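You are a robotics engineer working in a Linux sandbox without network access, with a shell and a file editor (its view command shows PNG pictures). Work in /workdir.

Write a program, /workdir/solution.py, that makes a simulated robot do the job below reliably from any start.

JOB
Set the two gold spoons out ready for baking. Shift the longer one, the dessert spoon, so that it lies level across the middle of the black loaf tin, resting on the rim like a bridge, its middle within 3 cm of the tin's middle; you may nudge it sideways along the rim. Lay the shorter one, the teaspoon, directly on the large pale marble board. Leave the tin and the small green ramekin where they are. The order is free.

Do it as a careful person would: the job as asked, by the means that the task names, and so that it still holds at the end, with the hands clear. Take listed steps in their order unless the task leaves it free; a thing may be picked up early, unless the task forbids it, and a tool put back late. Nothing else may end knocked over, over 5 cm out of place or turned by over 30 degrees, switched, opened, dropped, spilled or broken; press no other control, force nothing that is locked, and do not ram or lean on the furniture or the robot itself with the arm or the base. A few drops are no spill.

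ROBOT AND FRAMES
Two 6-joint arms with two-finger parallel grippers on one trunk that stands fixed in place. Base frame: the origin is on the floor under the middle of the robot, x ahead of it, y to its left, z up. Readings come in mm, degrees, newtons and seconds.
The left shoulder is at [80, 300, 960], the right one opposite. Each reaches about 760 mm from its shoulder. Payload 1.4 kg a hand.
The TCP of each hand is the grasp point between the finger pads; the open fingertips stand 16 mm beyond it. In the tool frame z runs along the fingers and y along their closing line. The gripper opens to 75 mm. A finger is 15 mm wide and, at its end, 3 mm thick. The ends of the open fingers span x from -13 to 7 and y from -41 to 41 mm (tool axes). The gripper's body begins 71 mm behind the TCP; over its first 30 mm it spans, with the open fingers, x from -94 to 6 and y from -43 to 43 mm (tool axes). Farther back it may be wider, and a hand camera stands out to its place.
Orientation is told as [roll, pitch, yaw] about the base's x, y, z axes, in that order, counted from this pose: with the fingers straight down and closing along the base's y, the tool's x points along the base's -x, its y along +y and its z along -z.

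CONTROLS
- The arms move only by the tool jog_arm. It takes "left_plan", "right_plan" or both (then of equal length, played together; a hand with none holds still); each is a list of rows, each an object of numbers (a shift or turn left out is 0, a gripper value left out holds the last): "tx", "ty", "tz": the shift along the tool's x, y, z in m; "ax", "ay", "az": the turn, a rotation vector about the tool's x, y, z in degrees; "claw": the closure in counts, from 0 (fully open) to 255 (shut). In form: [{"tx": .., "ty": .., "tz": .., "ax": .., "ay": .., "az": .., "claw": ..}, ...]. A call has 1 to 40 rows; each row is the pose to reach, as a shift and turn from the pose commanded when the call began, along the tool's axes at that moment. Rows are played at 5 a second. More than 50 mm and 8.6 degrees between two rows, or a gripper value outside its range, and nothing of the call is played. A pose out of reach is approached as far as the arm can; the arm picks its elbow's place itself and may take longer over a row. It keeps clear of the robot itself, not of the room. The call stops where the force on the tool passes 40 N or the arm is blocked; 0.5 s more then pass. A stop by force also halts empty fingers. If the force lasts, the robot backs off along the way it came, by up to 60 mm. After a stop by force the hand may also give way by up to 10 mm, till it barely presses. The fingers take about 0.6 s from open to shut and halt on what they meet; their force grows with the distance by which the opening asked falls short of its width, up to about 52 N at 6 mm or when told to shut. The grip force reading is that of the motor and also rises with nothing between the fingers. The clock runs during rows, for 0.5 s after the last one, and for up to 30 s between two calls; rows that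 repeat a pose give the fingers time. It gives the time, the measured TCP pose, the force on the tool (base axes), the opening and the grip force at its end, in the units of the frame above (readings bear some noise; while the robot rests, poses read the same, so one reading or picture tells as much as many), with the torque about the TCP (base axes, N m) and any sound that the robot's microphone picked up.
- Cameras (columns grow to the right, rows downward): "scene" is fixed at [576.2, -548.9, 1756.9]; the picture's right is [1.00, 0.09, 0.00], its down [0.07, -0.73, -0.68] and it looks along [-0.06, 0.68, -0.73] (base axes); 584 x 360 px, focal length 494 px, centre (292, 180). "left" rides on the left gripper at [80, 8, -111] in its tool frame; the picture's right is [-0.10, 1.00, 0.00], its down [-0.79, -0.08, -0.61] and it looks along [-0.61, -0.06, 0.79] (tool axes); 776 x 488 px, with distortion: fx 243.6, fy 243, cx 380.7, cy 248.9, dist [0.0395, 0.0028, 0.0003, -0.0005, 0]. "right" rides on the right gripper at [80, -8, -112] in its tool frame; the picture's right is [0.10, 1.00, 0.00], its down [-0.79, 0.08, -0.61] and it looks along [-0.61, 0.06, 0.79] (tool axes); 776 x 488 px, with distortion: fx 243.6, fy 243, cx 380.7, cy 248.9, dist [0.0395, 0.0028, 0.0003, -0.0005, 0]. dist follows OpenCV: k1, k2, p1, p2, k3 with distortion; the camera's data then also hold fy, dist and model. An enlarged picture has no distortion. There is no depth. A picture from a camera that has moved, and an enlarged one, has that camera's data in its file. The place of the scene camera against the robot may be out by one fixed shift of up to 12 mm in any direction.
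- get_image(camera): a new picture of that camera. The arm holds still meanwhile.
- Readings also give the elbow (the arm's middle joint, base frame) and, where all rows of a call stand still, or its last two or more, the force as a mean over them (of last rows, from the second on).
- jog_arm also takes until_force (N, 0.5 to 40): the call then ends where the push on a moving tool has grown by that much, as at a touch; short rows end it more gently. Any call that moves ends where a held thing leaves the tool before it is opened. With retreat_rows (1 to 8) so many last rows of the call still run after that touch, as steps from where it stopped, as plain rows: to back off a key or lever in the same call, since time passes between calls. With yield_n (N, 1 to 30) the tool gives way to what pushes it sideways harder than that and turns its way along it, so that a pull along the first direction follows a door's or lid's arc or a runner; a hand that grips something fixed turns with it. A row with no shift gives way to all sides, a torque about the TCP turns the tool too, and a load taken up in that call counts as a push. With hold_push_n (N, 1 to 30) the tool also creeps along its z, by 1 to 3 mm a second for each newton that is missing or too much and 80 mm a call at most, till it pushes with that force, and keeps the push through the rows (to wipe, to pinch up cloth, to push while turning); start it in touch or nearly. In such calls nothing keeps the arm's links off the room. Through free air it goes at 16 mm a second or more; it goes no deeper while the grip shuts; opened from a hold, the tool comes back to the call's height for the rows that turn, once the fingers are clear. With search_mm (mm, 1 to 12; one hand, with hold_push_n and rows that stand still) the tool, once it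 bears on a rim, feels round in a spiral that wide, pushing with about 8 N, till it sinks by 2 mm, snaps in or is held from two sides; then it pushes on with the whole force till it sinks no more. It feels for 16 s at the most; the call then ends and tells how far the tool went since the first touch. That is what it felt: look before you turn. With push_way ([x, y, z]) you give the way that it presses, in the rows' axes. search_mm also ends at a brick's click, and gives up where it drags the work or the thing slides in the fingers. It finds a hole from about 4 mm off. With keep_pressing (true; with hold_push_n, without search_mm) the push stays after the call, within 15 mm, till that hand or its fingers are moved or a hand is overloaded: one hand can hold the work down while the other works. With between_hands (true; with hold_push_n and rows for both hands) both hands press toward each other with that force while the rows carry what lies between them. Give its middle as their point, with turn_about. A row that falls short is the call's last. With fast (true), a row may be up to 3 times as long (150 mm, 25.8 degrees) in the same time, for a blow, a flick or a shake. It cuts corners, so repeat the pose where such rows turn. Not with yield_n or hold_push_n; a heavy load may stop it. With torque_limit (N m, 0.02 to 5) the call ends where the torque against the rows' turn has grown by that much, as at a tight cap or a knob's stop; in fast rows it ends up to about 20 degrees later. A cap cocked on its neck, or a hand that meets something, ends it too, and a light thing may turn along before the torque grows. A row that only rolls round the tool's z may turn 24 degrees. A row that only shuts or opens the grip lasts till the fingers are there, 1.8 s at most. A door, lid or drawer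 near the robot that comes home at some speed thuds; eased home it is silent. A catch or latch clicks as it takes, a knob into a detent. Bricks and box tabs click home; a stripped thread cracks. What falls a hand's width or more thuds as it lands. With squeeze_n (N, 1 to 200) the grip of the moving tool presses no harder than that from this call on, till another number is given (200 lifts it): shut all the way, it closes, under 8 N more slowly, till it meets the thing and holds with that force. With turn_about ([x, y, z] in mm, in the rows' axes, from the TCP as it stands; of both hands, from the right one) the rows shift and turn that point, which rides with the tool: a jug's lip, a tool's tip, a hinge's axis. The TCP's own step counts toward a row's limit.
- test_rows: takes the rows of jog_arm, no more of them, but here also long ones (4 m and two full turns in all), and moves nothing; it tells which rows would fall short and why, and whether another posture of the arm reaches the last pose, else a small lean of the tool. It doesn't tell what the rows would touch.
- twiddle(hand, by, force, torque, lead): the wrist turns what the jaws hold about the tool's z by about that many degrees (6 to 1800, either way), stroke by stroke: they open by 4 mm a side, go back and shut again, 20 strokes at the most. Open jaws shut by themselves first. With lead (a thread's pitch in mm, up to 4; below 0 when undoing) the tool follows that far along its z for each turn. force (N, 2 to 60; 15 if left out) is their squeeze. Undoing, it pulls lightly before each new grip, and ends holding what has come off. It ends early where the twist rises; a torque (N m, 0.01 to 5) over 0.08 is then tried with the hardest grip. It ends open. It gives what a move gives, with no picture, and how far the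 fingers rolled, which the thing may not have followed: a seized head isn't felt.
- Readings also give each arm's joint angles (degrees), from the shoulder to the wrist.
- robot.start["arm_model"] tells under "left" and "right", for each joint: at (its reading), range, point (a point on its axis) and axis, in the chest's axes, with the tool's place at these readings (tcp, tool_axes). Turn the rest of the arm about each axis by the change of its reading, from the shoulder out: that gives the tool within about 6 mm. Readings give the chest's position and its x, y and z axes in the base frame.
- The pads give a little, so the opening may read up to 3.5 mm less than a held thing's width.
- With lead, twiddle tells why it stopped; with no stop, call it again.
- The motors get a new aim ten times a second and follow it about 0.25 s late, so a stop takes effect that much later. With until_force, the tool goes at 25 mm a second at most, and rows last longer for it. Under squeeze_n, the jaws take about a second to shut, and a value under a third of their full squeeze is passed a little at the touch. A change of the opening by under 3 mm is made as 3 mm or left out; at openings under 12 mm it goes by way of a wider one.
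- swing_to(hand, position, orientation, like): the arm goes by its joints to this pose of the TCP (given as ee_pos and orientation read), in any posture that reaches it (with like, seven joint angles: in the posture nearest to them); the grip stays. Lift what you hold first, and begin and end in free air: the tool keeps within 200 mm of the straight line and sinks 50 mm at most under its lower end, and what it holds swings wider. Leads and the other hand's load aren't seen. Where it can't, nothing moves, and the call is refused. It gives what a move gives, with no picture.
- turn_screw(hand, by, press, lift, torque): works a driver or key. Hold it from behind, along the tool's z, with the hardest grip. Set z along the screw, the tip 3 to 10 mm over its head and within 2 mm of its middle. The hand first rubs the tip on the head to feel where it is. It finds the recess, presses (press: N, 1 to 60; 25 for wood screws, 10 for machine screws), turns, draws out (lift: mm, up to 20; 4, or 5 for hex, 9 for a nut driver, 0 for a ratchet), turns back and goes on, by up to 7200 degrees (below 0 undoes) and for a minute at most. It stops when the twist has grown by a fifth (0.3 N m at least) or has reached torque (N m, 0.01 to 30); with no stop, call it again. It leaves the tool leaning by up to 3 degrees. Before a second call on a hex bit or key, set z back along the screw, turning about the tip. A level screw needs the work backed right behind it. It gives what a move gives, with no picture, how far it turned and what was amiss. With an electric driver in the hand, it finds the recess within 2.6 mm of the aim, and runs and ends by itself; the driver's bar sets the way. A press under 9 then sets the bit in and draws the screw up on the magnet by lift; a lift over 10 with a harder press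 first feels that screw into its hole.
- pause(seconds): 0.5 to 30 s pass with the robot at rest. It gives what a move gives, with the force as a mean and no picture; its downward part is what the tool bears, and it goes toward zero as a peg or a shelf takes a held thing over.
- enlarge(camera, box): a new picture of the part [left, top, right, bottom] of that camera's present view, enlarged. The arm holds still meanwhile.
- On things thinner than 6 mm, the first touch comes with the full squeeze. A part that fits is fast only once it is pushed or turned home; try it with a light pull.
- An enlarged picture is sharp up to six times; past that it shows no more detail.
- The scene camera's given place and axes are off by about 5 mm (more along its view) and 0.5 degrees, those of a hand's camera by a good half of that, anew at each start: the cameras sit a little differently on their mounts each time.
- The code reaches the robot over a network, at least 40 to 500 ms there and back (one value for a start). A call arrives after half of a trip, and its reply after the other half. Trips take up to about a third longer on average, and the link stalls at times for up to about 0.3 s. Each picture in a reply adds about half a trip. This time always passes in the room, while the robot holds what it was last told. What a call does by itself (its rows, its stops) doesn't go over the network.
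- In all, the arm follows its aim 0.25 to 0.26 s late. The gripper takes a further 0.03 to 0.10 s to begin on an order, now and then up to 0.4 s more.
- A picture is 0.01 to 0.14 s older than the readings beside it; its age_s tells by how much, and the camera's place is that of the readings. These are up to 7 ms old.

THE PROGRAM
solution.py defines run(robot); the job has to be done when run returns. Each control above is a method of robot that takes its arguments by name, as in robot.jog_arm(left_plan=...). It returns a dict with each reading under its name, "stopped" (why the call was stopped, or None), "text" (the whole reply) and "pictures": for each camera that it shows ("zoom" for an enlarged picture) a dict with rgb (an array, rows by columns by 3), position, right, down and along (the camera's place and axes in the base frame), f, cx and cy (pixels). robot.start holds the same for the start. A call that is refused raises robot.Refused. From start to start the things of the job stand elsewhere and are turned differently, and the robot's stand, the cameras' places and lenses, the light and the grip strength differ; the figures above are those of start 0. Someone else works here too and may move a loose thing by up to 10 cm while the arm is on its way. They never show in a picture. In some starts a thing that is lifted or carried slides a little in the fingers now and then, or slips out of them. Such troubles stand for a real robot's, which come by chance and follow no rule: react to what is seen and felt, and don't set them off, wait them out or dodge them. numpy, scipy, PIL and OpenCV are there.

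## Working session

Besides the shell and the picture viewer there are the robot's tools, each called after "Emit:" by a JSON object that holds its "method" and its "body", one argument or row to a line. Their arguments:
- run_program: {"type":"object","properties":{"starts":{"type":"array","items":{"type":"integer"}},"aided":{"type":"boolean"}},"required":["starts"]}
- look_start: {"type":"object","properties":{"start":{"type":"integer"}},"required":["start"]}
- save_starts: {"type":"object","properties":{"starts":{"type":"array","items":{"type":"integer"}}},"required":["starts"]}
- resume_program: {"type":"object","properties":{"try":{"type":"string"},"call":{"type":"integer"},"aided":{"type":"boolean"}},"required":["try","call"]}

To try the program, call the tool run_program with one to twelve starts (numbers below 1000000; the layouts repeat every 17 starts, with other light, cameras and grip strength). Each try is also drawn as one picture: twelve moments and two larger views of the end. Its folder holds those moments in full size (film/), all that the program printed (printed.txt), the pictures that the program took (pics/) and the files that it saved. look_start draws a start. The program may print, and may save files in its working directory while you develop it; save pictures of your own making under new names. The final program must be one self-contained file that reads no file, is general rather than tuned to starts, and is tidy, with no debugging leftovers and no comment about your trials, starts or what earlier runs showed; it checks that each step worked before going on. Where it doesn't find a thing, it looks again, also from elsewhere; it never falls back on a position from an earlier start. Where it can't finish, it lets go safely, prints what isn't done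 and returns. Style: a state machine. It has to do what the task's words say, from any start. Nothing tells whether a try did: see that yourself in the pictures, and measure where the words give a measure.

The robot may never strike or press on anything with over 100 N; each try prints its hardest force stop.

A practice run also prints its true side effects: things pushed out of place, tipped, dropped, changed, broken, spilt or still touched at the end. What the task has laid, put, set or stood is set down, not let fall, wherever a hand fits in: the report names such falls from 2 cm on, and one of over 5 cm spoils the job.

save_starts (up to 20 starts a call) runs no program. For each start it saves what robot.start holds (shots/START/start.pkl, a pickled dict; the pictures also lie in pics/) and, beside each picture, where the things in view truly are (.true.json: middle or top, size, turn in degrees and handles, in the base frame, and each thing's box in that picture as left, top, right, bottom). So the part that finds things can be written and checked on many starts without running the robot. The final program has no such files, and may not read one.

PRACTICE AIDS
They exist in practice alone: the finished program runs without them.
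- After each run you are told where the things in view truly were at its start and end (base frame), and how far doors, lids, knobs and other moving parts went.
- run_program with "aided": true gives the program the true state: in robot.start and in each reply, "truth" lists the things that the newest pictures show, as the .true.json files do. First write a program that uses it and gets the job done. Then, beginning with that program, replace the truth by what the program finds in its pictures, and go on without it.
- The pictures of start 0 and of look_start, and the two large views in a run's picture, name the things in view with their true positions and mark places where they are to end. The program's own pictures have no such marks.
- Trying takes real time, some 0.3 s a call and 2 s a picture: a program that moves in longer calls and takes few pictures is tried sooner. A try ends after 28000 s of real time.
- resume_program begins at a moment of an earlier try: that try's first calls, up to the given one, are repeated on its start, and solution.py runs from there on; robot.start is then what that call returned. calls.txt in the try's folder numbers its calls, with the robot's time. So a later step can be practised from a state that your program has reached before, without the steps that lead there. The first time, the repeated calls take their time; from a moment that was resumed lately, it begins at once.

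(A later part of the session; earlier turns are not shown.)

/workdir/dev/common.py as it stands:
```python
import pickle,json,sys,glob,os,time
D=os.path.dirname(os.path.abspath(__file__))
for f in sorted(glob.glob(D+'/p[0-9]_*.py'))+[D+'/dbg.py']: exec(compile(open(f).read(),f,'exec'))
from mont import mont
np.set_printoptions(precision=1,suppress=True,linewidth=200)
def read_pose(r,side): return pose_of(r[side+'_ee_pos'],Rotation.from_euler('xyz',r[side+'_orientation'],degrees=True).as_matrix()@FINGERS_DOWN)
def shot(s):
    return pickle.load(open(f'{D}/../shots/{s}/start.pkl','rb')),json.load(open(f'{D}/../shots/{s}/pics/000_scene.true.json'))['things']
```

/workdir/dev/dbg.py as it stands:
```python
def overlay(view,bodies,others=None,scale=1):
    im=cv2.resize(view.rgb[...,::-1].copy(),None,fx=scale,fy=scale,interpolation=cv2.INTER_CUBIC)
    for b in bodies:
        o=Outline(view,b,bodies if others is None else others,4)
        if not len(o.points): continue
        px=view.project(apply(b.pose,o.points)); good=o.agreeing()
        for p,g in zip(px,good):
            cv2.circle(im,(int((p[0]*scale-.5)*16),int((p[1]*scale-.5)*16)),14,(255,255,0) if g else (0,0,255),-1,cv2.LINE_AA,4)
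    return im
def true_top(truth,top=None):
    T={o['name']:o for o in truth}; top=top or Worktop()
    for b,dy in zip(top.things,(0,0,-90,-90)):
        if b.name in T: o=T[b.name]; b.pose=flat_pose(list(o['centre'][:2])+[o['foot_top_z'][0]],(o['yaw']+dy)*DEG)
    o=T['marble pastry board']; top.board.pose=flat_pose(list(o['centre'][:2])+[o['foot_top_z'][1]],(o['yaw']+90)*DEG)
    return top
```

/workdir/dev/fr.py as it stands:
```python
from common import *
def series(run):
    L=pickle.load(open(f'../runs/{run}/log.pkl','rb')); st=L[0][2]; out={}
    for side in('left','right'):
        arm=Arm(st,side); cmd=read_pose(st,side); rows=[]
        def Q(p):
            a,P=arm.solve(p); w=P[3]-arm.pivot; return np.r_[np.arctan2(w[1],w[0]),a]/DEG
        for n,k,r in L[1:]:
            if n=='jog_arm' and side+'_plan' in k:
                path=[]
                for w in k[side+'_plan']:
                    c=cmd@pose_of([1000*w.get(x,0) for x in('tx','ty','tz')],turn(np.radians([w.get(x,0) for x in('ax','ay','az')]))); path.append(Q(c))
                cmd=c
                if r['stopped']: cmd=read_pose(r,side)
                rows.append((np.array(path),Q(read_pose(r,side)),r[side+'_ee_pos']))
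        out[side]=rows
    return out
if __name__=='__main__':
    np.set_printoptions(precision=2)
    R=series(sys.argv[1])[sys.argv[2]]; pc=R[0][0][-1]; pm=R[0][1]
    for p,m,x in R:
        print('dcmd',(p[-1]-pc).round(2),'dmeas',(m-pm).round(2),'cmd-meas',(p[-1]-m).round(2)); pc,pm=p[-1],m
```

```bash
cd /workdir/dev; cat > t.py <<'E'
from fr import *
np.set_printoptions(precision=2)
for s in (0,2,3,8,10,11,12,16):
    for side,R in series(f'007_start{s}').items():
        if len(R)<10: continue
        C=np.array([r[0][-1] for r in R]); M=np.array([r[1] for r in R]); d=np.diff(M,axis=0); lag=(C-M)[1:]
        out=[]
        for j in range(6):
            p=lag[(d[:,j]>.3)&(d[:,j]<9),j]; n=lag[(d[:,j]<-.3)&(d[:,j]>-9),j]
            out.append(f'{(np.median(p)-np.median(n))/2:.2f}({(np.median(p)+np.median(n))/2:+.1f})~{np.std(np.r_[p-np.median(p),n-np.median(n)]):.2f}' if len(p) and len(n) else '      --       ')
        print(s,side[0],*out)
E
python3 t.py; python3 fr.py 007_start8 right | awk '{$1=$1};1' | head -44; grep miss ../runs/007_start8/trace.txt | head -36 | awk '{$1=$1};1' | cut -d] -f1 | tr '\n' ' '
```

```text
0 l 0.06(+0.1)~0.15 0.73(-0.1)~0.22 0.36(-0.2)~0.41 0.42(+0.0)~0.36 0.22(-0.1)~0.25 0.18(+0.1)~0.16
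2 l       --        1.00(-0.4)~0.24 0.51(-0.0)~0.56 0.37(-0.2)~0.52 0.28(+0.2)~0.13 0.06(+0.3)~0.15
2 r 0.25(+0.1)~0.06 0.84(+0.0)~0.21 0.38(-0.1)~0.44 0.32(-0.0)~0.42 0.08(+0.1)~0.14 0.12(+0.1)~0.08
3 r 0.25(-0.1)~0.11 0.77(-0.1)~0.33 0.37(-0.2)~0.64 0.44(-0.0)~0.48 0.18(-0.0)~0.26 0.13(-0.2)~0.12
8 l 0.13(+0.1)~0.04 0.78(-0.1)~0.58 0.42(-0.0)~0.72 0.33(-0.2)~0.40 0.13(+0.0)~0.17       --       
8 r 0.08(+0.1)~0.08 0.64(-0.1)~0.15 0.29(-0.1)~0.24 0.27(-0.0)~0.28 0.08(+0.2)~0.12 0.24(+0.0)~0.07
10 l 0.09(+0.0)~0.21 0.73(-0.1)~0.22 0.21(-0.0)~0.54 0.16(-0.1)~0.38       --        0.09(+0.0)~0.29
11 l 0.21(+0.0)~0.04 1.07(-0.3)~0.26 0.39(-0.1)~0.52 0.29(-0.0)~0.53 0.27(+0.0)~0.16 0.18(+0.0)~0.14
11 r 0.19(+0.0)~0.06 0.86(-0.3)~0.15 0.29(+0.0)~0.40 0.20(-0.2)~0.33 0.09(-0.1)~0.19 0.21(+0.1)~0.23
12 l 0.26(-0.0)~0.07 0.71(-0.1)~0.38 0.43(+0.1)~0.56 0.22(+0.0)~0.53 0.28(-0.1)~0.21 0.21(+0.1)~0.12
16 r 0.32(+0.1)~0.17 0.82(-0.2)~0.29 0.51(-0.3)~0.61 0.37(-0.0)~0.46 0.34(+0.1)~0.23 0.32(-0.1)~0.21
dcmd [0. 0. 0. 0. 0. 0.] dmeas [0. 0. 0. 0. 0. 0.] cmd-meas [-0.07 0. -0. 0. 0. 0.03]
dcmd [ -0.3 -25.82 -21.62 22.54 -0.28 0.23] dmeas [ -0.42 -25.88 -20.66 22.15 -0.28 0.27] cmd-meas [ 0.05 0.06 -0.95 0.39 -0.01 -0.02]
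dcmd [ 16.21 32.34 -29.4 -11.02 13.67 20.05] dmeas [ 16.1 32.03 -29.77 -10.55 13.25 19.99] cmd-meas [ 0.16 0.37 -0.58 -0.07 0.41 0.05]
dcmd [ 0.68 8.93 -0.04 -9.01 2.67 -1.86] dmeas [ 0.67 8.71 -0.24 -8.78 2.58 -1.53] cmd-meas [ 0.16 0.59 -0.38 -0.3 0.5 -0.28]
dcmd [ 0.06 -0.46 4.03 -3.38 0.12 -0.27] dmeas [ 0.07 -0.13 3.58 -3.65 0.43 -0.38] cmd-meas [ 0.16 0.26 0.08 -0.02 0.19 -0.16]
dcmd [ 0.01 -0.34 0.47 0.28 -0.3 0.13] dmeas [ 0.08 0.13 0.04 0.15 -0.01 0.05] cmd-meas [ 0.09 -0.21 0.51 0.1 -0.1 -0.09]
dcmd [-0.06 -0.46 0.42 0.13 -0.29 0.08] dmeas [-0.08 -0.1 0.41 -0.04 -0.47 -0.18] cmd-meas [ 0.11 -0.57 0.51 0.28 0.08 0.17]
dcmd [ 0.02 -0.36 0.01 0.18 0.18 0.26] dmeas [-0.05 -0.09 0.02 0.29 0. 0. ] cmd-meas [ 0.17 -0.84 0.51 0.17 0.25 0.42]
dcmd [ 0.07 -0.28 -0.01 -0.11 0.18 0.25] dmeas [ 0.16 -0.17 0.05 0.39 0.09 0.44] cmd-meas [ 0.09 -0.95 0.45 -0.34 0.34 0.24]
dcmd [-0.09 -0.11 -0.05 -0.51 0.08 -0.19] dmeas [-0.08 -0.1 0.03 -0.1 0.13 0.06] cmd-meas [ 0.08 -0.96 0.37 -0.75 0.3 -0.01]
dcmd [ 0.1 0.39 -1.17 0.7 0.22 -0.07] dmeas [ 0.05 -0.21 -0.66 -0.22 0.29 -0.04] cmd-meas [ 0.13 -0.36 -0.13 0.16 0.23 -0.04]
dcmd [ 0.05 0.61 -0.52 0.92 -0.07 -0.03] dmeas [ 0.09 0.06 -0.06 0.79 0.1 0.09] cmd-meas [ 0.09 0.2 -0.59 0.29 0.06 -0.17]
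dcmd [-0.04 0.56 -0.47 0.13 -0.17 -0.13] dmeas [-0.05 0.03 -0.15 0.08 -0.12 -0.05] cmd-meas [ 0.09 0.72 -0.91 0.34 0. -0.25]
dcmd [ 0. 0.53 -0.32 0.05 -0.05 -0.08] dmeas [ 0.02 0.7 -0.77 0.16 0.01 -0.21] cmd-meas [ 0.08 0.55 -0.46 0.23 -0.05 -0.12]
dcmd [-0.01 -0.18 0.46 -0.11 -0.06 0.13] dmeas [-0.03 -0.01 -0. 0.01 -0.01 -0.02] cmd-meas [ 0.09 0.38 0.01 0.11 -0.1 0.03]
dcmd [ 0.01 -0.54 3.4 -2.78 -0.02 0.08] dmeas [ 0.05 0.02 3.2 -2.41 0.13 0.14] cmd-meas [ 0.05 -0.18 0.21 -0.25 -0.25 -0.03]
dcmd [-0.03 -0.92 3.33 -3.04 -0.17 0.02] dmeas [-0.02 -0.36 2.98 -2.65 -0.1 -0.02] cmd-meas [ 0.04 -0.73 0.56 -0.64 -0.32 0.02]
dcmd [-0.02 -0.57 0.37 -0.4 -0.07 0.04] dmeas [-0.02 -0.57 0.76 -0.74 -0.03 0.03] cmd-meas [ 0.04 -0.74 0.17 -0.3 -0.37 0.03]
dcmd [ 0. -0. -0.39 0.34 -0.04 0.01] dmeas [-0.01 -0.02 -0.08 0.1 -0. -0.01] cmd-meas [ 0.05 -0.72 -0.14 -0.06 -0.4 0.05]
dcmd [ 0.01 0.02 -0.31 0.24 -0.04 0.02] dmeas [ 0.07 0.12 -0.26 0.19 0.09 0.15] cmd-meas [-0.01 -0.81 -0.19 -0.01 -0.53 -0.08]
dcmd [0. 0. 0. 0. 0. 0.] dmeas [-0.09 -0.1 0.13 -0.14 -0.29 -0.18] cmd-meas [ 0.07 -0.71 -0.32 0.13 -0.24 0.1 ]
dcmd [ 1.75 1.73 -2.57 1.3 0.91 1.48] dmeas [ 1.67 0.29 -2.2 1.14 0.64 1.43] cmd-meas [ 0.16 0.73 -0.69 0.29 0.03 0.16]
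dcmd [ 1.75 3.33 -3.21 1.61 1.07 1.51] dmeas [ 1.54 3.71 -3.99 2.11 0.85 1.3 ] cmd-meas [ 0.37 0.34 0.09 -0.2 0.24 0.37]
dcmd [ 1.84 1.64 -2.31 1.06 1.02 1.63] dmeas [ 1.91 1.46 -1.94 0.63 0.92 1.62] cmd-meas [ 0.3 0.52 -0.29 0.22 0.35 0.38]
dcmd [ 1.51 2.39 -3.82 2.16 0.86 1.4 ] dmeas [ 1.61 2.47 -3.98 2.26 0.93 1.54] cmd-meas [ 0.2 0.44 -0.13 0.12 0.27 0.25]
dcmd [ 1.43 2.3 -3.65 1.83 0.65 1.22] dmeas [ 1.34 2.09 -3.3 1.59 0.63 1.14] cmd-meas [ 0.29 0.64 -0.48 0.36 0.3 0.33]
dcmd [ 1.55 2.88 -4.73 2.45 0.7 1.39] dmeas [ 1.64 3.02 -5.01 2.72 0.77 1.5 ] cmd-meas [ 0.21 0.5 -0.21 0.09 0.23 0.23]
dcmd [0. 0. 0. 0. 0. 0.] dmeas [ 0.08 0.13 -0.25 0.17 0.08 -0. ] cmd-meas [ 0.13 0.38 0.04 -0.08 0.15 0.23]
dcmd [0. 0. 0. 0. 0. 0.] dmeas [ 0. -0.06 0.13 -0.32 -0.04 0.01] cmd-meas [ 0.13 0.44 -0.09 0.25 0.19 0.23]
dcmd [ 0.01 0.9 -4.04 3.14 0. 0.01] dmeas [-0.02 0.54 -3.45 2.9 -0.01 -0.02] cmd-meas [ 0.16 0.8 -0.68 0.49 0.2 0.26]
dcmd [ 0.04 1.6 -5.28 3.69 0.02 0.03] dmeas [-0.02 1.73 -5.35 3.58 -0.06 -0.11] cmd-meas [ 0.21 0.67 -0.61 0.6 0.28 0.4 ]
dcmd [ 0.47 -8.43 1.28 4.22 0.33 0.18] dmeas [ 0.6 -6.66 -0.09 4.77 0.44 0.28] cmd-meas [ 0.08 -1.09 0.76 0.05 0.17 0.31]
dcmd [-24.89 -48.79 49.09 5.53 -18.62 -27.58] dmeas [-24.57 -49.22 49.18 5.09 -18.2 -26.98] cmd-meas [-0.24 -0.66 0.66 0.5 -0.26 -0.3 ]
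miss [-0.7 -0.5 -4.2 miss [-1.7 -0.2 4.7 miss [-0.2 -0.2 2.9 miss [ 3. -0.2 0.8 miss [ 2.3 0.3 -0.7 miss [ 1. 0.5 -2.5 miss [-0.1 -0.3 -2.4 miss [-2.1 0.5 -2.  miss [-1.7 -0.4 -1.2 miss [ 1.3 -0.2 3.2 miss [-1.5 -0.5 1.8 miss [-1.3 -0.5 2.3 miss [1.1 0.2 1.2 miss [ 1.1 -0. 1.3 miss [-0.2 -0.1 -3.6 miss [ 0.2 -0.1 -2.8 miss [-0. -0.2 -1.8 miss [-0.1 -0.3 -1.3 miss [ 0.1 0.2 -0.9 miss [-1.7 -0.5 9.3 miss [ 1.3 -0.9 0.8 miss [ 0.1 0.9 -0.2 miss [0.1 0.7 0.1 miss [ 0. -0.9 -0.  miss [-0.2 0.5 0.1 miss [-0.8 -0.7 0.  miss [ 0.9 0.1 -0.5 miss [ 3.4 3. -7.  miss [0.6 0.2 4.2 miss [ 0.2 0.3 -3.7 miss [-4.7 2.5 5.7 miss [ 1.7 -2.7 3.2 miss [ 2.9 -1.6 4.4 miss [ 0.7 0.3 -4.4 miss [-0. -0.3 -4.6 miss [ 0.2 -0.1 -4.5 
```

```bash
cd /workdir/dev && ls -la . && cat build.sh && cat p1_geom.py
```

```text
total 128
drwxr-xr-x 3 agent agent  4096 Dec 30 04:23 .
drwxr-xr-x 7 agent agent  4096 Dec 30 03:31 ..
-rwxr-xr-x 1 agent agent   232 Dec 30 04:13 build.sh
-rw-r--r-- 1 agent agent  1184 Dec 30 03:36 col.py
-rw-r--r-- 1 agent agent   558 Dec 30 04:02 common.py
-rw-r--r-- 1 agent agent   896 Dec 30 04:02 dbg.py
-rw-r--r-- 1 agent agent  1553 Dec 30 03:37 explore_head.py
-rw-r--r-- 1 agent agent  1620 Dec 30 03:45 fing.py
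-rw-r--r-- 1 agent agent  1070 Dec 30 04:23 fr.py
-rw-r--r-- 1 agent agent  1059 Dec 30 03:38 g.py
-rw-r--r-- 1 agent agent  2805 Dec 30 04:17 hook.py
-rw-r--r-- 1 agent agent  1833 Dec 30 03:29 kin.py
-rw-r--r-- 1 agent agent   798 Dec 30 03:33 mont.py
drwxr-xr-x 2 agent agent  4096 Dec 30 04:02 old
-rw-r--r-- 1 agent agent 10567 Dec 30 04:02 p1_geom.py
-rw-r--r-- 1 agent agent  9580 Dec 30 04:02 p2_vision.py
-rw-r--r-- 1 agent agent  8059 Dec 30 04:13 p4_arm.py
-rw-r--r-- 1 agent agent  6792 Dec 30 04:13 p5_plan.py
-rw-r--r-- 1 agent agent  5850 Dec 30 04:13 p6_job.py
-rw-r--r-- 1 agent agent  1246 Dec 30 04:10 plantest.py
-rw-r--r-- 1 agent agent   933 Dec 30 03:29 reach.py
-rw-r--r-- 1 agent agent  1362 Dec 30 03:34 rect.py
-rw-r--r-- 1 agent agent  1997 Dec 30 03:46 reg.py
-rw-r--r-- 1 agent agent   620 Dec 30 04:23 t.py
-rw-r--r-- 1 agent agent  1993 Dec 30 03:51 tune.py
#!/bin/bash
cd /workdir/dev
if [ "$1" = final ]; then cat p[0-9]_*.py > ../solution.py; else cat p[0-9]_*.py dbg.py hook.py > ../solution.py; fi
python3 -c "compile(open('../solution.py').read(),'s','exec')" && wc -l ../solution.py
"""Set two spoons out for baking: the dessert spoon across the middle of the loaf
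tin, the teaspoon on the marble board.

The scene camera finds the things by fitting their outlines. Each hand then locates
itself against those things with its own camera, since the arm's readings are too
coarse for a 3 mm handle. Lengths are in mm, angles in radians, poses are 4 x 4.
"""
import enum
import itertools
from dataclasses import dataclass, field

import cv2
import numpy as np
from scipy.ndimage import gaussian_filter1d, map_coordinates, maximum_filter, uniform_filter1d
from scipy.spatial import ConvexHull
from scipy.spatial.transform import Rotation

DEG = np.pi / 180
AHEAD, LEFT, UP = np.eye(3)
FINGERS_DOWN = np.diag([-1.0, 1.0, -1.0])


# --------------------------------------------------------------------------- geometry

def turn(vectors):
    """Rotation matrices from rotation vectors."""
    flat = Rotation.from_rotvec(np.reshape(vectors, (-1, 3))).as_matrix()
    return flat.reshape(np.shape(vectors) + (3,))


def about(axis, angles):
    return turn(np.multiply.outer(angles, axis))


def pose_of(position=(0, 0, 0), rotation=np.eye(3)):
    position, rotation = np.asarray(position, float), np.asarray(rotation, float)
    pose = np.zeros(np.broadcast_shapes(position.shape[:-1], rotation.shape[:-2]) + (4, 4))
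    pose[..., :3, :3], pose[..., :3, 3], pose[..., 3, 3] = rotation, position, 1
    return pose


def flat_pose(position, yaw):
    return pose_of(position, about(UP, yaw))


def shifted(pose, shift):
    return pose_of(pose[..., :3, 3] + shift, pose[..., :3, :3])


def inverse(pose):
    return np.linalg.inv(pose)


def apply(pose, points):
    """Points (n x 3) under one pose, or under each of a stack of poses."""
    return points @ np.swapaxes(pose[..., :3, :3], -1, -2) + pose[..., None, :3, 3]


def difference(pose, origin):
    """Shift and rotation vector, in base axes, that lead from origin to pose."""
    rotation = Rotation.from_matrix(pose[:3, :3] @ origin[:3, :3].T)
    return np.r_[pose[:3, 3] - origin[:3, 3], rotation.as_rotvec()]


def stepped(pose, step):
    """The pose after a shift and a turn about its own origin, both in base axes."""
    return pose_of(pose[:3, 3] + step[..., :3], turn(step[..., 3:]) @ pose[:3, :3])


def between(start, end, count):
    return stepped(start, np.outer(np.linspace(0, 1, count), difference(end, start)))


def distance(pose, other):
    return np.linalg.norm(pose[..., :3, 3] - other[..., :3, 3], axis=-1)


def yaw_of(pose):
    return np.arctan2(pose[..., 1, 0], pose[..., 0, 0])


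def wrapped(angle, period=2 * np.pi):
    return (angle + period / 2) % period - period / 2


def unit(vectors):
    return vectors / np.maximum(np.linalg.norm(vectors, axis=-1, keepdims=True), 1e-9)


def combinations(*axes):
    return np.array(list(itertools.product(*axes)), float)


def ellipse(half_x, half_y, z, centre_x=0.0, count=20):
    angle = (np.arange(count) + 0.5) * 2 * np.pi / count
    return np.c_[centre_x + half_x * np.cos(angle), half_y * np.sin(angle), np.full(count, z)]


def outside(*overshoots):
    """Signed distance from a block, given how far a point lies beyond it in each direction."""
    overshoots = np.array(overshoots)
    return np.linalg.norm(np.maximum(overshoots, 0), axis=0) + np.minimum(overshoots.max(0), 0)


class Convex:
    """A convex part. A hollow one is open at its top face."""

    def __init__(self, *clouds, hollow=False):
        points = np.vstack(clouds)
        hull = ConvexHull(points)
        self.hollow = hollow
        self.points = points[hull.vertices]
        self.facets = hull.equations
        self.planes = np.unique(hull.equations.round(5), axis=0)
        pairs = [(i, j) for i, row in enumerate(hull.neighbors) for j in row
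                 if i < j and self.facets[i, :3] @ self.facets[j, :3] < 1 - 1e-9]
        self.edge_facets = np.array(pairs)
        self.edges = np.array([points[np.intersect1d(hull.simplices[i], hull.simplices[j])]
                               for i, j in pairs])

    def wireframe(self, spacing):
        return np.vstack([np.linspace(a, b, int(np.linalg.norm(b - a) / spacing) + 2) for a, b in self.edges])

    def outline(self, eye):
        """The edges that bound the part as seen from eye."""
        facing = (self.facets[:, :3] @ eye + self.facets[:, 3] > 0)[self.edge_facets]
        return self.edges[facing[:, 0] != facing[:, 1]]

    def blocks(self, eye, targets, reach):
        """Which lines of sight meet the part within reach times the way to their target."""
        rate = (targets - eye) @ self.planes[:, :3].T
        rate[np.abs(rate) < 1e-9] = 1e-9
        time = -(self.planes[:, :3] @ eye + self.planes[:, 3]) / rate
        entries = np.where(rate < 0, time, -np.inf)
        enter, leave = entries.max(1), np.where(rate > 0, time, np.inf).min(1)
        met = (enter < leave) & (enter < reach) & (leave > 0)
        if self.hollow:
            met &= ~((self.planes[entries.argmax(1), 2] > 0.99) & (leave > reach))
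        return met


def wireframe(parts, spacing):
    points = np.vstack([part.wireframe(spacing) for part in parts])
    return points[np.unique((points / spacing * 2).round(), axis=0, return_index=True)[1]]


# ----------------------------------------------------------------------------- things

@dataclass(eq=False)
class Body:
    """Something with a pose: a thing, a hand, or the stand of a camera."""
    name: str
    colour: str = "dark"
    parts: list = field(default_factory=list)
    mouth: Convex = None
    pose: np.ndarray = field(default_factory=pose_of)

    @property
    def position(self):
        return self.pose[:3, 3]

    def local(self, points):
        return (points - self.position) @ self.pose[:3, :3]

    def hides(self, eye, targets, reach=0.999):
        eye, targets = self.local(eye), self.local(targets)
        return np.any([part.blocks(eye, targets, reach) for part in self.parts], axis=0)


class Vessel(Body):
    """A round or oblong dish. The origin lies under its middle; x runs along it."""
    FLOOR = 4.0

    def __init__(self, name, colour, size, corner, rim, flange, taper):
        self.length, self.width, self.height = size
        self.corner, self.rim, self.taper = corner, rim, taper
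        top = self.height
        lip = Convex(self.ring(0.6, top), self.ring(0, top - 1.2), self.ring(0, top - 3.3), hollow=True)
        wall = Convex(self.ring(flange + 0.6, top), self.ring(flange + taper, 3), hollow=True)
        super().__init__(name, colour, [lip, wall], Convex(self.ring(rim, top + 0.1), self.ring(rim, top + 0.2)))

    def ring(self, inset, z):
        radius = max(self.corner - inset, 9)
        circle = ellipse(radius, radius, 0, count=16 if radius < 20 else 32)
        straight = np.array([self.length / 2, self.width / 2, 0]) - (inset + radius) * (AHEAD + LEFT)
        return circle + np.sign(circle) * straight + z * UP

    def inset(self, points):
        """How far points lie within the outer edge, seen from above."""
        x, y, _ = np.moveaxis(np.abs(self.local(points)), -1, 0)
        return self.corner - outside(x - self.length / 2 + self.corner, y - self.width / 2 + self.corner)

    def gap(self, points):
        """Distance from the wall."""
        inset, z = self.inset(points), points[..., 2] - self.position[2]
        wall = self.rim + self.taper * np.clip(1 - z / self.height, 0, 1)
        return outside(np.maximum(-inset, inset - wall), z - self.height)

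    @property
    def top(self):
        return self.position[2] + self.height


class Spoon(Body):
    """The origin lies under the spoon's middle; x runs from the bowl to the handle's end."""
    THICKNESS, NECK_WIDTH, END_WIDTH, height = 3.3, 6.8, 10.8, 7.0

    def __init__(self, name, length, bowl_length, bowl_width):
        self.length, self.bowl_length, self.bowl_width = length, bowl_length, bowl_width
        self.neck, self.bowl_middle = bowl_length - length / 2, (bowl_length - length) / 2
        bowl = [ellipse(bowl_length / 2 * size, bowl_width / 2 * size, z, self.bowl_middle, 24)
                for size, z in ((1, self.height), (1, 5.2), (0.78, 2.2), (0.3, 0))]
        handle = [combinations([x], [-self.width_at(x) / 2, self.width_at(x) / 2], [0, self.THICKNESS])
                  for x in (self.neck, length / 2)]
        super().__init__(name, "gold", [Convex(*bowl), Convex(*handle)])
        self.skin = wireframe(self.parts, 8)

    def width_at(self, x):
        return np.interp(x, [self.neck, self.length / 2], [self.NECK_WIDTH, self.END_WIDTH])

    def bowl_gap(self, points):
        x, y, z = np.moveaxis(self.local(points), -1, 0)
        across = np.hypot((x - self.bowl_middle) * self.bowl_width / self.bowl_length, y) - self.bowl_width / 2
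        return outside(across, np.maximum(-z, z - self.height))

    def gap(self, points):
        x, y, z = np.moveaxis(np.abs(self.local(points)), -1, 0)
        handle = outside(x - self.length / 2, y - self.END_WIDTH / 2, z - self.THICKNESS)
        return np.minimum(handle, self.bowl_gap(points))


class Board(Body):
    """The origin lies in the middle of the top face; x runs along it."""
    length, width, THICKNESS = 440.0, 330.0, 16.0

    def inset(self, points):
        x, y, _ = np.moveaxis(np.abs(self.local(points)), -1, 0)
        return np.minimum(self.length / 2 - x, self.width / 2 - y)


class Worktop:
    """The things of the job, where they were last seen."""

    def __init__(self):
        self.board = Board("marble board")
        self.tin = Vessel("loaf tin", "dark", (249.5, 130, 70), corner=17, rim=8, flange=4, taper=12.5)
        self.ramekin = Vessel("ramekin", "green", (88, 88, 42), corner=44, rim=3.2, flange=0, taper=4.3)
        self.dessert_spoon = Spoon("dessert spoon", 184, 57.5, 38)
        self.teaspoon = Spoon("teaspoon", 134, 41.5, 28)
        self.vessels, self.spoons = [self.tin, self.ramekin], [self.dessert_spoon, self.teaspoon]
        self.things = self.vessels + self.spoons

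    def floor(self, points):
        """The level of the flat surface under each point."""
        level = self.board.position[2] - Board.THICKNESS * (self.board.inset(points) < 0)
        for vessel in self.vessels:
            level = np.where(vessel.inset(points) > vessel.rim, vessel.position[2] + vessel.FLOOR, level)
        return level

    def gap(self, points, held=None):
        """Distance from the nearest thing that stands above the floor."""
        return np.min([thing.gap(points) for thing in self.things if thing is not held], axis=0)
```

```bash
cd /workdir/dev && cat p2_vision.py && cat p4_arm.py
```

```text
# ----------------------------------------------------------------------------- vision

class View:
    """One picture, from a camera that sits at `mount` on the body `rig`."""

    def __init__(self, picture, rig, mount):
        self.rig, self.mount = rig, mount
        self.focal = np.array([picture["f"], picture.get("fy", picture["f"])], float)
        self.centre = np.array([picture["cx"], picture["cy"]], float)
        self.distortion = np.asarray(picture.get("dist", np.zeros(5)), float)
        self.rgb = picture["rgb"]
        self.size = np.array(self.rgb.shape[1::-1])
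        self.channels = self._colour_channels()

    def _colour_channels(self):
        """How gold, green and dark each pixel is, whatever the light; about 1 on such a thing."""
        log = np.log(cv2.GaussianBlur(self.rgb.astype(np.float32), (0, 0), 0.6) + 12)
        red, blue = log[..., 0] - log[..., 1], log[..., 2] - log[..., 1]
        bright = (self.rgb[..., 1] >= np.percentile(self.rgb[..., 1], 55)) & (np.abs(blue) < 0.3)
        red, blue = red - np.median(red[bright]), blue - np.median(blue[bright])
        gold = np.minimum(-blue, 2 * red - blue) - 2 * np.maximum(red - 0.35, 0)
        return {"gold": np.clip(gold / 0.9, 0, 1),
                "green": np.clip(np.minimum(-red, 0.03 - blue) / 0.1, 0, 1) * (gold < 0.35),
                "dark": (np.median(log[..., 1][bright]) - log[..., 1]) / 0.7}

    @property
    def camera(self):
        return self.rig.pose @ self.mount

    @property
    def eye(self):
        return self.camera[:3, 3]

    def _local(self, points):
        camera = self.camera
        return (points - camera[:3, 3]) @ camera[:3, :3]

    def project(self, points):
        local = self._local(points)
        x, y = np.moveaxis(local[..., :2] / np.maximum(local[..., 2:], 1.0), -1, 0)
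        k1, k2, p1, p2, k3 = self.distortion
        r2 = np.minimum(x * x + y * y, 9.0)
        radial = 1 + r2 * (k1 + r2 * (k2 + r2 * k3))
        return self.centre + self.focal * np.stack([x * radial + 2 * p1 * x * y + p2 * (r2 + 2 * x * x),
                                                    y * radial + 2 * p2 * x * y + p1 * (r2 + 2 * y * y)], -1)

    def frames(self, points, margin=4):
        pixels = self.project(points)
        inside = (pixels > margin) & (pixels < self.size - 1 - margin)
        return inside.all(-1) & (self._local(points)[..., 2] > 15)

    def sample(self, colour, pixels):
        return map_coordinates(self.channels[colour], np.moveaxis(pixels[..., ::-1], -1, 0) - PIXEL_MIDDLE,
                               order=1, mode="nearest")

    def on_plane(self, pixels, z):
        """Where the lines of sight through undistorted pixels meet the level z."""
        rays = np.c_[(pixels - self.centre) / self.focal, np.ones(len(pixels))] @ self.camera[:3, :3].T
        return self.eye + rays * ((z - self.eye[2]) / rays[:, 2:])


PIXEL_MIDDLE = 0.5


def camera_pose(picture):
    axes = np.column_stack([picture["right"], picture["down"], picture["along"]])
    return pose_of(picture["position"], Rotation.from_matrix(axes).as_matrix())


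class Outline:
    """Points on a body's visible outline in one view, and the edges found near them."""

    def __init__(self, view, body, others, search):
        self.view, self.body = view, body
        found = [self._match(*self._visible(body.parts, others, body.colour), body.colour, search)]
        if body.mouth is not None:
            found.append(self._match(*self._visible([body.mouth], others, None), "dark", search))
        self.points, self.normals, self.edges, self.weights = map(np.concatenate, zip(*found))

    def _visible(self, parts, others, colour):
        """Samples the parts' outline wherever nothing hides it and no such colour lies behind it."""
        view, body = self.view, self.body
        eye = body.local(view.eye)
        points, outward = [], []
        for part in parts:
            edges = part.outline(eye)
            along = edges[:, 1] - edges[:, 0]
            side = unit(np.cross(along, edges[:, 0] - eye))
            side *= np.sign(((edges[:, 0] - part.points.mean(0)) * side).sum(1))[:, None]
            angles = np.linalg.norm(unit(edges[:, 1] - eye) - unit(edges[:, 0] - eye), axis=1)
            ends = np.r_[0, np.cumsum(angles * view.focal[0])]
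            places = np.arange(2, ends[-1], max(4, ends[-1] / 220))
            index = np.searchsorted(ends, places) - 1
            share = (places - ends[index]) / (ends[index + 1] - ends[index])
            points.append(edges[index, 0] + along[index] * share[:, None])
            outward.append(side[index])
        points, outward = np.vstack(points), np.vstack(outward) @ body.pose[:3, :3].T
        world = apply(body.pose, points)
        pixel = np.linalg.norm(world - view.eye, axis=1, keepdims=True) / view.focal[0]
        keep = view.frames(world)
        if body.mouth is not None:
            keep &= points[:, 2] > 10  # The foot is lost in its shadow.
        if colour is None:  # Only the near side of a mouth, seen from above, makes a clear edge.
            sight = unit(world - view.eye)
            keep &= (outward[:, 2] < 0.1) & (sight[:, 2] < -0.12)
        for other in {body, *others} - ({body} if colour is None else set()):
            for offset in (2.5,) if other is body else (-3.0, 3.0):
                targets = (world + outward * pixel * offset)[keep]
                keep[keep] = ~other.hides(view.eye, targets, np.inf if other.colour == colour else 0.999)
        world, outward = world[keep], outward[keep]
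        pixels = view.project(world)
        tangents = view.project(world + 0.05 * unit(np.cross(outward, world - view.eye))) - pixels
        normals = unit(tangents[:, ::-1] * [1, -1])
        normals *= np.sign(((view.project(world + 0.05 * outward) - pixels) * normals).sum(1))[:, None]
        return points[keep], pixels, normals

    def _match(self, points, pixels, normals, colour, search):
        """Looks up to `search` pixels along each normal for the place where the colour ends."""
        offsets = np.arange(-search - 4, search + 4.1, 0.5)
        lines = pixels[:, None] + offsets[:, None] * normals[:, None]
        tangents = normals[:, None, ::-1] * [1, -1]
        profile = np.mean([self.view.sample(colour, lines + side * tangents) for side in (-1.5, 0, 1.5)], 0)
        drop = -7 * gaussian_filter1d(profile, 2.0, axis=1, order=1, mode="nearest")
        peaks = (drop >= np.roll(drop, 1, 1)) & (drop >= np.roll(drop, -1, 1))
        nearness = np.exp(-0.5 * (offsets / search) ** 2) * (np.abs(offsets) <= search)
        best = np.clip((drop * peaks * nearness).argmax(1), 1, len(offsets) - 2)
        before, peak, after = (drop[np.arange(len(best)), best + k] for k in (-1, 0, 1))
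        curvature = np.minimum(before - 2 * peak + after, -1e-6)
        offset = offsets[best] + np.clip(0.25 * (before - after) / curvature, -0.5, 0.5)
        weights = np.clip((peak - 0.08) / 0.3, 0, 1) * (np.abs(offset) <= search)
        return points, normals, pixels + offset[:, None] * normals, weights

    def misses(self):
        pixels = self.view.project(apply(self.body.pose, self.points))
        return ((pixels - self.edges) * self.normals).sum(1)

    def agreeing(self):
        return (np.abs(self.misses()) < 2) & (self.weights > 0.05)


def fit(sightings, freedom, searches):
    """Moves bodies until their outlines lie on the edges in the pictures.

    sightings: (view, body, bodies that may hide it). freedom: for each body that may
    move, how far (three shifts, three turns) it is likely to. Returns the share of
    each sighting's outline that agrees, and the number of its points.
    """
    bodies = list(freedom)
    origins = [body.pose for body in bodies]
    stiffness = np.concatenate([1 / np.maximum(freedom[body], 1e-6) ** 2 for body in bodies])
    for search in searches:
        outlines = [Outline(*sighting, search) for sighting in sightings]
        for tolerance in (search, search / 2, search / 3):
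            normal = np.diag(stiffness)
            gradient = stiffness * np.concatenate([difference(b.pose, o) for b, o in zip(bodies, origins)])
            for outline in outlines:
                world, miss = apply(outline.body.pose, outline.points), outline.misses()
                pixels = outline.view.project(world)
                slope = np.stack([((outline.view.project(world + 0.01 * axis) - pixels) * outline.normals).sum(1)
                                  for axis in np.eye(3)], 1) / 0.01
                jacobian = np.zeros((len(world), 6 * len(bodies)))
                for k, body in enumerate(bodies):
                    sign = int(body is outline.body) - int(body is outline.view.rig)
                    jacobian[:, 6 * k:6 * k + 6] = sign * np.c_[slope, np.cross(world - body.position, slope)]
                scale = max(tolerance, 1.2)
                weights = outline.weights / (1 + (miss / scale) ** 2) ** 2 / (2 * scale) ** 2
                normal += jacobian.T @ (jacobian * weights[:, None])
                gradient += jacobian.T @ (miss * weights)
            for body, step in zip(bodies, np.linalg.solve(normal, -gradient).reshape(-1, 6)):
                body.pose = stepped(body.pose, step)
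    return [agreement(*sighting) for sighting in sightings]


def agreement(view, body, others):
    good = Outline(view, body, others, 4).agreeing()
    return good.sum() / max(len(good), 1), len(good)


def freedom_of(xy=0.0, z=0.0, lean=0.0, yaw=0.0):
    return np.array([xy, xy, z, lean * DEG, lean * DEG, yaw * DEG])


# ------------------------------------------------------------------------------- arms

FULL_OPENING, WORKING_OPENING = 75.0, 20.0
FINGER_CORNER = np.array([6.5, 0.0, 16.0])  # The lowest point of a finger that leans forward.


def finger_parts(opening):
    """Both fingertips, then both finger roots, in the tool frame."""
    def section(sign, z, x_from, x_to, thickness, relief):
        return combinations([x_from, x_to], sign * (opening / 2 + np.array([relief, thickness])), [z])

    tip, waist, root = (16, -5, 6.5, 2.6, 0), (-12, -27, 6.9, 7.9, 0.4), (-54, -60, 6.1, 26, 1.2)
    return [Convex(section(sign, *a), section(sign, *b))
            for a, b in ((tip, waist), (waist, root)) for sign in (-1, 1)]


def palm_parts(opening):
    """The fingers' carriers, the gripper's body and its motor."""
    half = opening / 2 + 27
    return [Convex(combinations([-88, 6.5], [-half, half], [-71, -53])),
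            Convex(combinations([-94, 6.5], [-45, 45], [-101, -69])),
            Convex(ellipse(30, 30, -101, -44, 8), ellipse(30, 30, -195, -44, 8))]


def camera_parts(mount):
    """The camera's housing and its stalk."""
    square = combinations([0], [-5, 5], [-5, 5])
    return [Convex(apply(mount, combinations([-11, 11], [-11, 11], [-22, 0]))),
            Convex(square + [-15, 0, -112], square + apply(mount, -11 * UP[None]))]


HAND_SKIN = wireframe(finger_parts(WORKING_OPENING) + palm_parts(WORKING_OPENING), 8)
FINGERTIPS = combinations([-5, 6.5], [-WORKING_OPENING / 2 - 2, WORKING_OPENING / 2 + 2], [16])


def tool_rotation(heading, tilt):
    """Fingers that lean from straight down toward `heading` by `tilt`, closing level."""
    return about(UP, heading) @ about(LEFT, -tilt) @ FINGERS_DOWN


class Arm:
    """What an arm can reach: a pivot, three joints in one upright plane, and a swing and a roll."""
    SHOULDER_OFFSET, UPPER_ARM, FOREARM, WRIST_LINK = 20.0, 264.0, 252.3, 74.0
    ELBOW_STRAIGHT = 13.8 * DEG
    WRIST = np.array([-44.0, 0.0, -166.5])

    def __init__(self, start, side):
        model = start["arm_model"][side]
        chest = pose_of(start["chest position"], np.transpose(start["chest axes"]))
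        pivot, shoulder = apply(chest, np.array(model["point"][:2], float))
        self.pivot = np.r_[pivot[:2], shoulder[2]]
        self.ranges = np.radians(model["range"])[[1, 3, 4, 5, 6]]
        self.ranges[1, 0] = self.ELBOW_STRAIGHT + 20 * DEG

    def solve(self, poses):
        """The joint angles from the shoulder out, and the places of shoulder, elbow and wrist joints."""
        wrist = poses[..., :3, :3] @ self.WRIST + poses[..., :3, 3]
        outward = unit((wrist - self.pivot) * (AHEAD + LEFT))
        sideways = np.cross(UP, outward)
        x, fingers = poses[..., :3, 0], poses[..., :3, 2]

        def dot(a, b):
            return (a * b).sum(-1)

        def direction(pitch):
            return np.sin(pitch)[..., None] * outward + np.cos(pitch)[..., None] * UP

        link_pitch = np.arctan2(dot(fingers, outward), fingers[..., 2]) % (2 * np.pi)
        shoulder = self.pivot + self.SHOULDER_OFFSET * outward
        forearm_end = wrist - self.WRIST_LINK * direction(link_pitch)
        span = forearm_end - shoulder
        bend = np.arccos(np.clip((dot(span, span) - self.UPPER_ARM ** 2 - self.FOREARM ** 2)
                                 / (2 * self.UPPER_ARM * self.FOREARM), -1, 1))
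        lift = np.arctan2(dot(span, outward), span[..., 2]) \
            - np.arctan2(self.FOREARM * np.sin(bend), self.UPPER_ARM + self.FOREARM * np.cos(bend))
        elbow = bend + self.ELBOW_STRAIGHT
        swing_axis = direction(link_pitch + np.pi / 2)
        roll = np.arctan2(dot(np.cross(swing_axis, x), fingers), dot(swing_axis, x))
        angles = np.stack([lift, elbow, link_pitch - lift - elbow, np.arccos(dot(fingers, sideways)), roll], -1)
        return angles, [shoulder, shoulder + self.UPPER_ARM * direction(lift), forearm_end, wrist]

    def slack(self, poses):
        """How far the tightest joint stays from its limit; negative where a pose is out of reach."""
        angles = self.solve(poses)[0]
        return np.minimum(angles - self.ranges[:, 0], self.ranges[:, 1] - angles).min(-1)


class Setback(Exception):
    """A step did not go as planned."""


class Hand(Body):
    """A gripper. Its pose is the arm's reading, corrected by what its camera last saw."""

    def __init__(self, robot, side):
        super().__init__(side)
        self.robot, self.arm = robot, Arm(robot.start, side)
        self.reading = self.pose
        self._take(robot.start)
        self.home = self.reading
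        self.mount = self._find_mount(robot.start["pictures"][side])
        self.skin = np.vstack([HAND_SKIN, wireframe(camera_parts(self.mount), 8)])
        self.handicap = 0.0  # Grows with each setback, so that the other hand gets a turn.

    def _take(self, reply):
        rotation = Rotation.from_euler("xyz", reply[f"{self.name}_orientation"], degrees=True)
        error = self.error
        self.reading = pose_of(reply[f"{self.name}_ee_pos"], rotation.as_matrix() @ FINGERS_DOWN)
        self.pose = stepped(self.reading, error)
        self.opening = reply[f"{self.name}_grip_width"]
        self.parts = finger_parts(self.opening) + palm_parts(self.opening)

    def _find_mount(self, picture):
        """The camera's pose in the tool frame, refined by where the fingers show in its picture."""
        camera = Body("camera", pose=inverse(self.reading) @ camera_pose(picture))
        fingers, palm = Body("fingers", parts=self.parts[:4]), Body("palm", parts=self.parts[4:])
        fit([(View(picture, camera, pose_of()), fingers, [palm])],
            {camera: freedom_of(3, 3, 0.3, 0.3)}, (12, 8, 5, 3, 3))
        return camera.pose

    @property
    def error(self):
        return difference(self.pose, self.reading)

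    def as_read(self, poses):
        """What the arm would read with the hand at these poses."""
        return pose_of(poses[..., :3, 3] - self.error[:3], turn(-self.error[3:]) @ poses[..., :3, :3])

    def slack(self, poses):
        return self.arm.slack(self.as_read(poses))

    def view(self):
        return View(self.robot.get_image(camera=self.name)["pictures"][self.name], self, self.mount)

    def _play(self, rows, **options):
        reply = self.robot.jog_arm(**{f"{self.name}_plan": rows}, **options)
        self._take(reply)
        if reply["stopped"]:
            raise Setback(f"the {self.name} arm stopped: {reply['stopped']}")

    def move(self, *targets, pace=30.0):
        """Goes straight from target to target, by about `pace` mm a row."""
        rows = []
        for start, end in itertools.pairwise([self.pose, *targets]):
            shift, angle = np.linalg.norm(difference(end, start).reshape(2, 3), axis=1)
            count = int(max(shift, 300 * angle) / pace) + 2
            for pose in self.as_read(between(start, end, count)[1:]):
                shift, angle = difference(pose, self.reading).reshape(2, 3) @ self.reading[:3, :3]
                values = np.r_[shift / 1000, angle / DEG].tolist()
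                rows.append(dict(zip(("tx", "ty", "tz", "ax", "ay", "az"), values)))
        self._play(rows)
        if distance(self.pose, targets[-1]) > 30:
            raise Setback(f"the {self.name} arm fell short")

    def settle(self, target, tolerance=1.2):
        """Takes up what the soft joints leave of the way to the target."""
        for _ in range(5):
            if np.abs(difference(target, self.pose) * [1, 1, 1, 50, 50, 50]).max() < tolerance:
                break
            self.move(target, pace=8)

    def creep(self, target, stride=15.0, tolerance=1.2):
        """Follows the straight line to the target closely, in short calls."""
        for pose in between(self.pose, target, int(distance(self.pose, target) / stride) + 2)[1:]:
            self.move(pose, pace=6)
        self.settle(target, tolerance)

    def open_to(self, opening, **options):
        self._play([{"claw": round(255 * (1 - opening / FULL_OPENING))}] * 3, **options)
```

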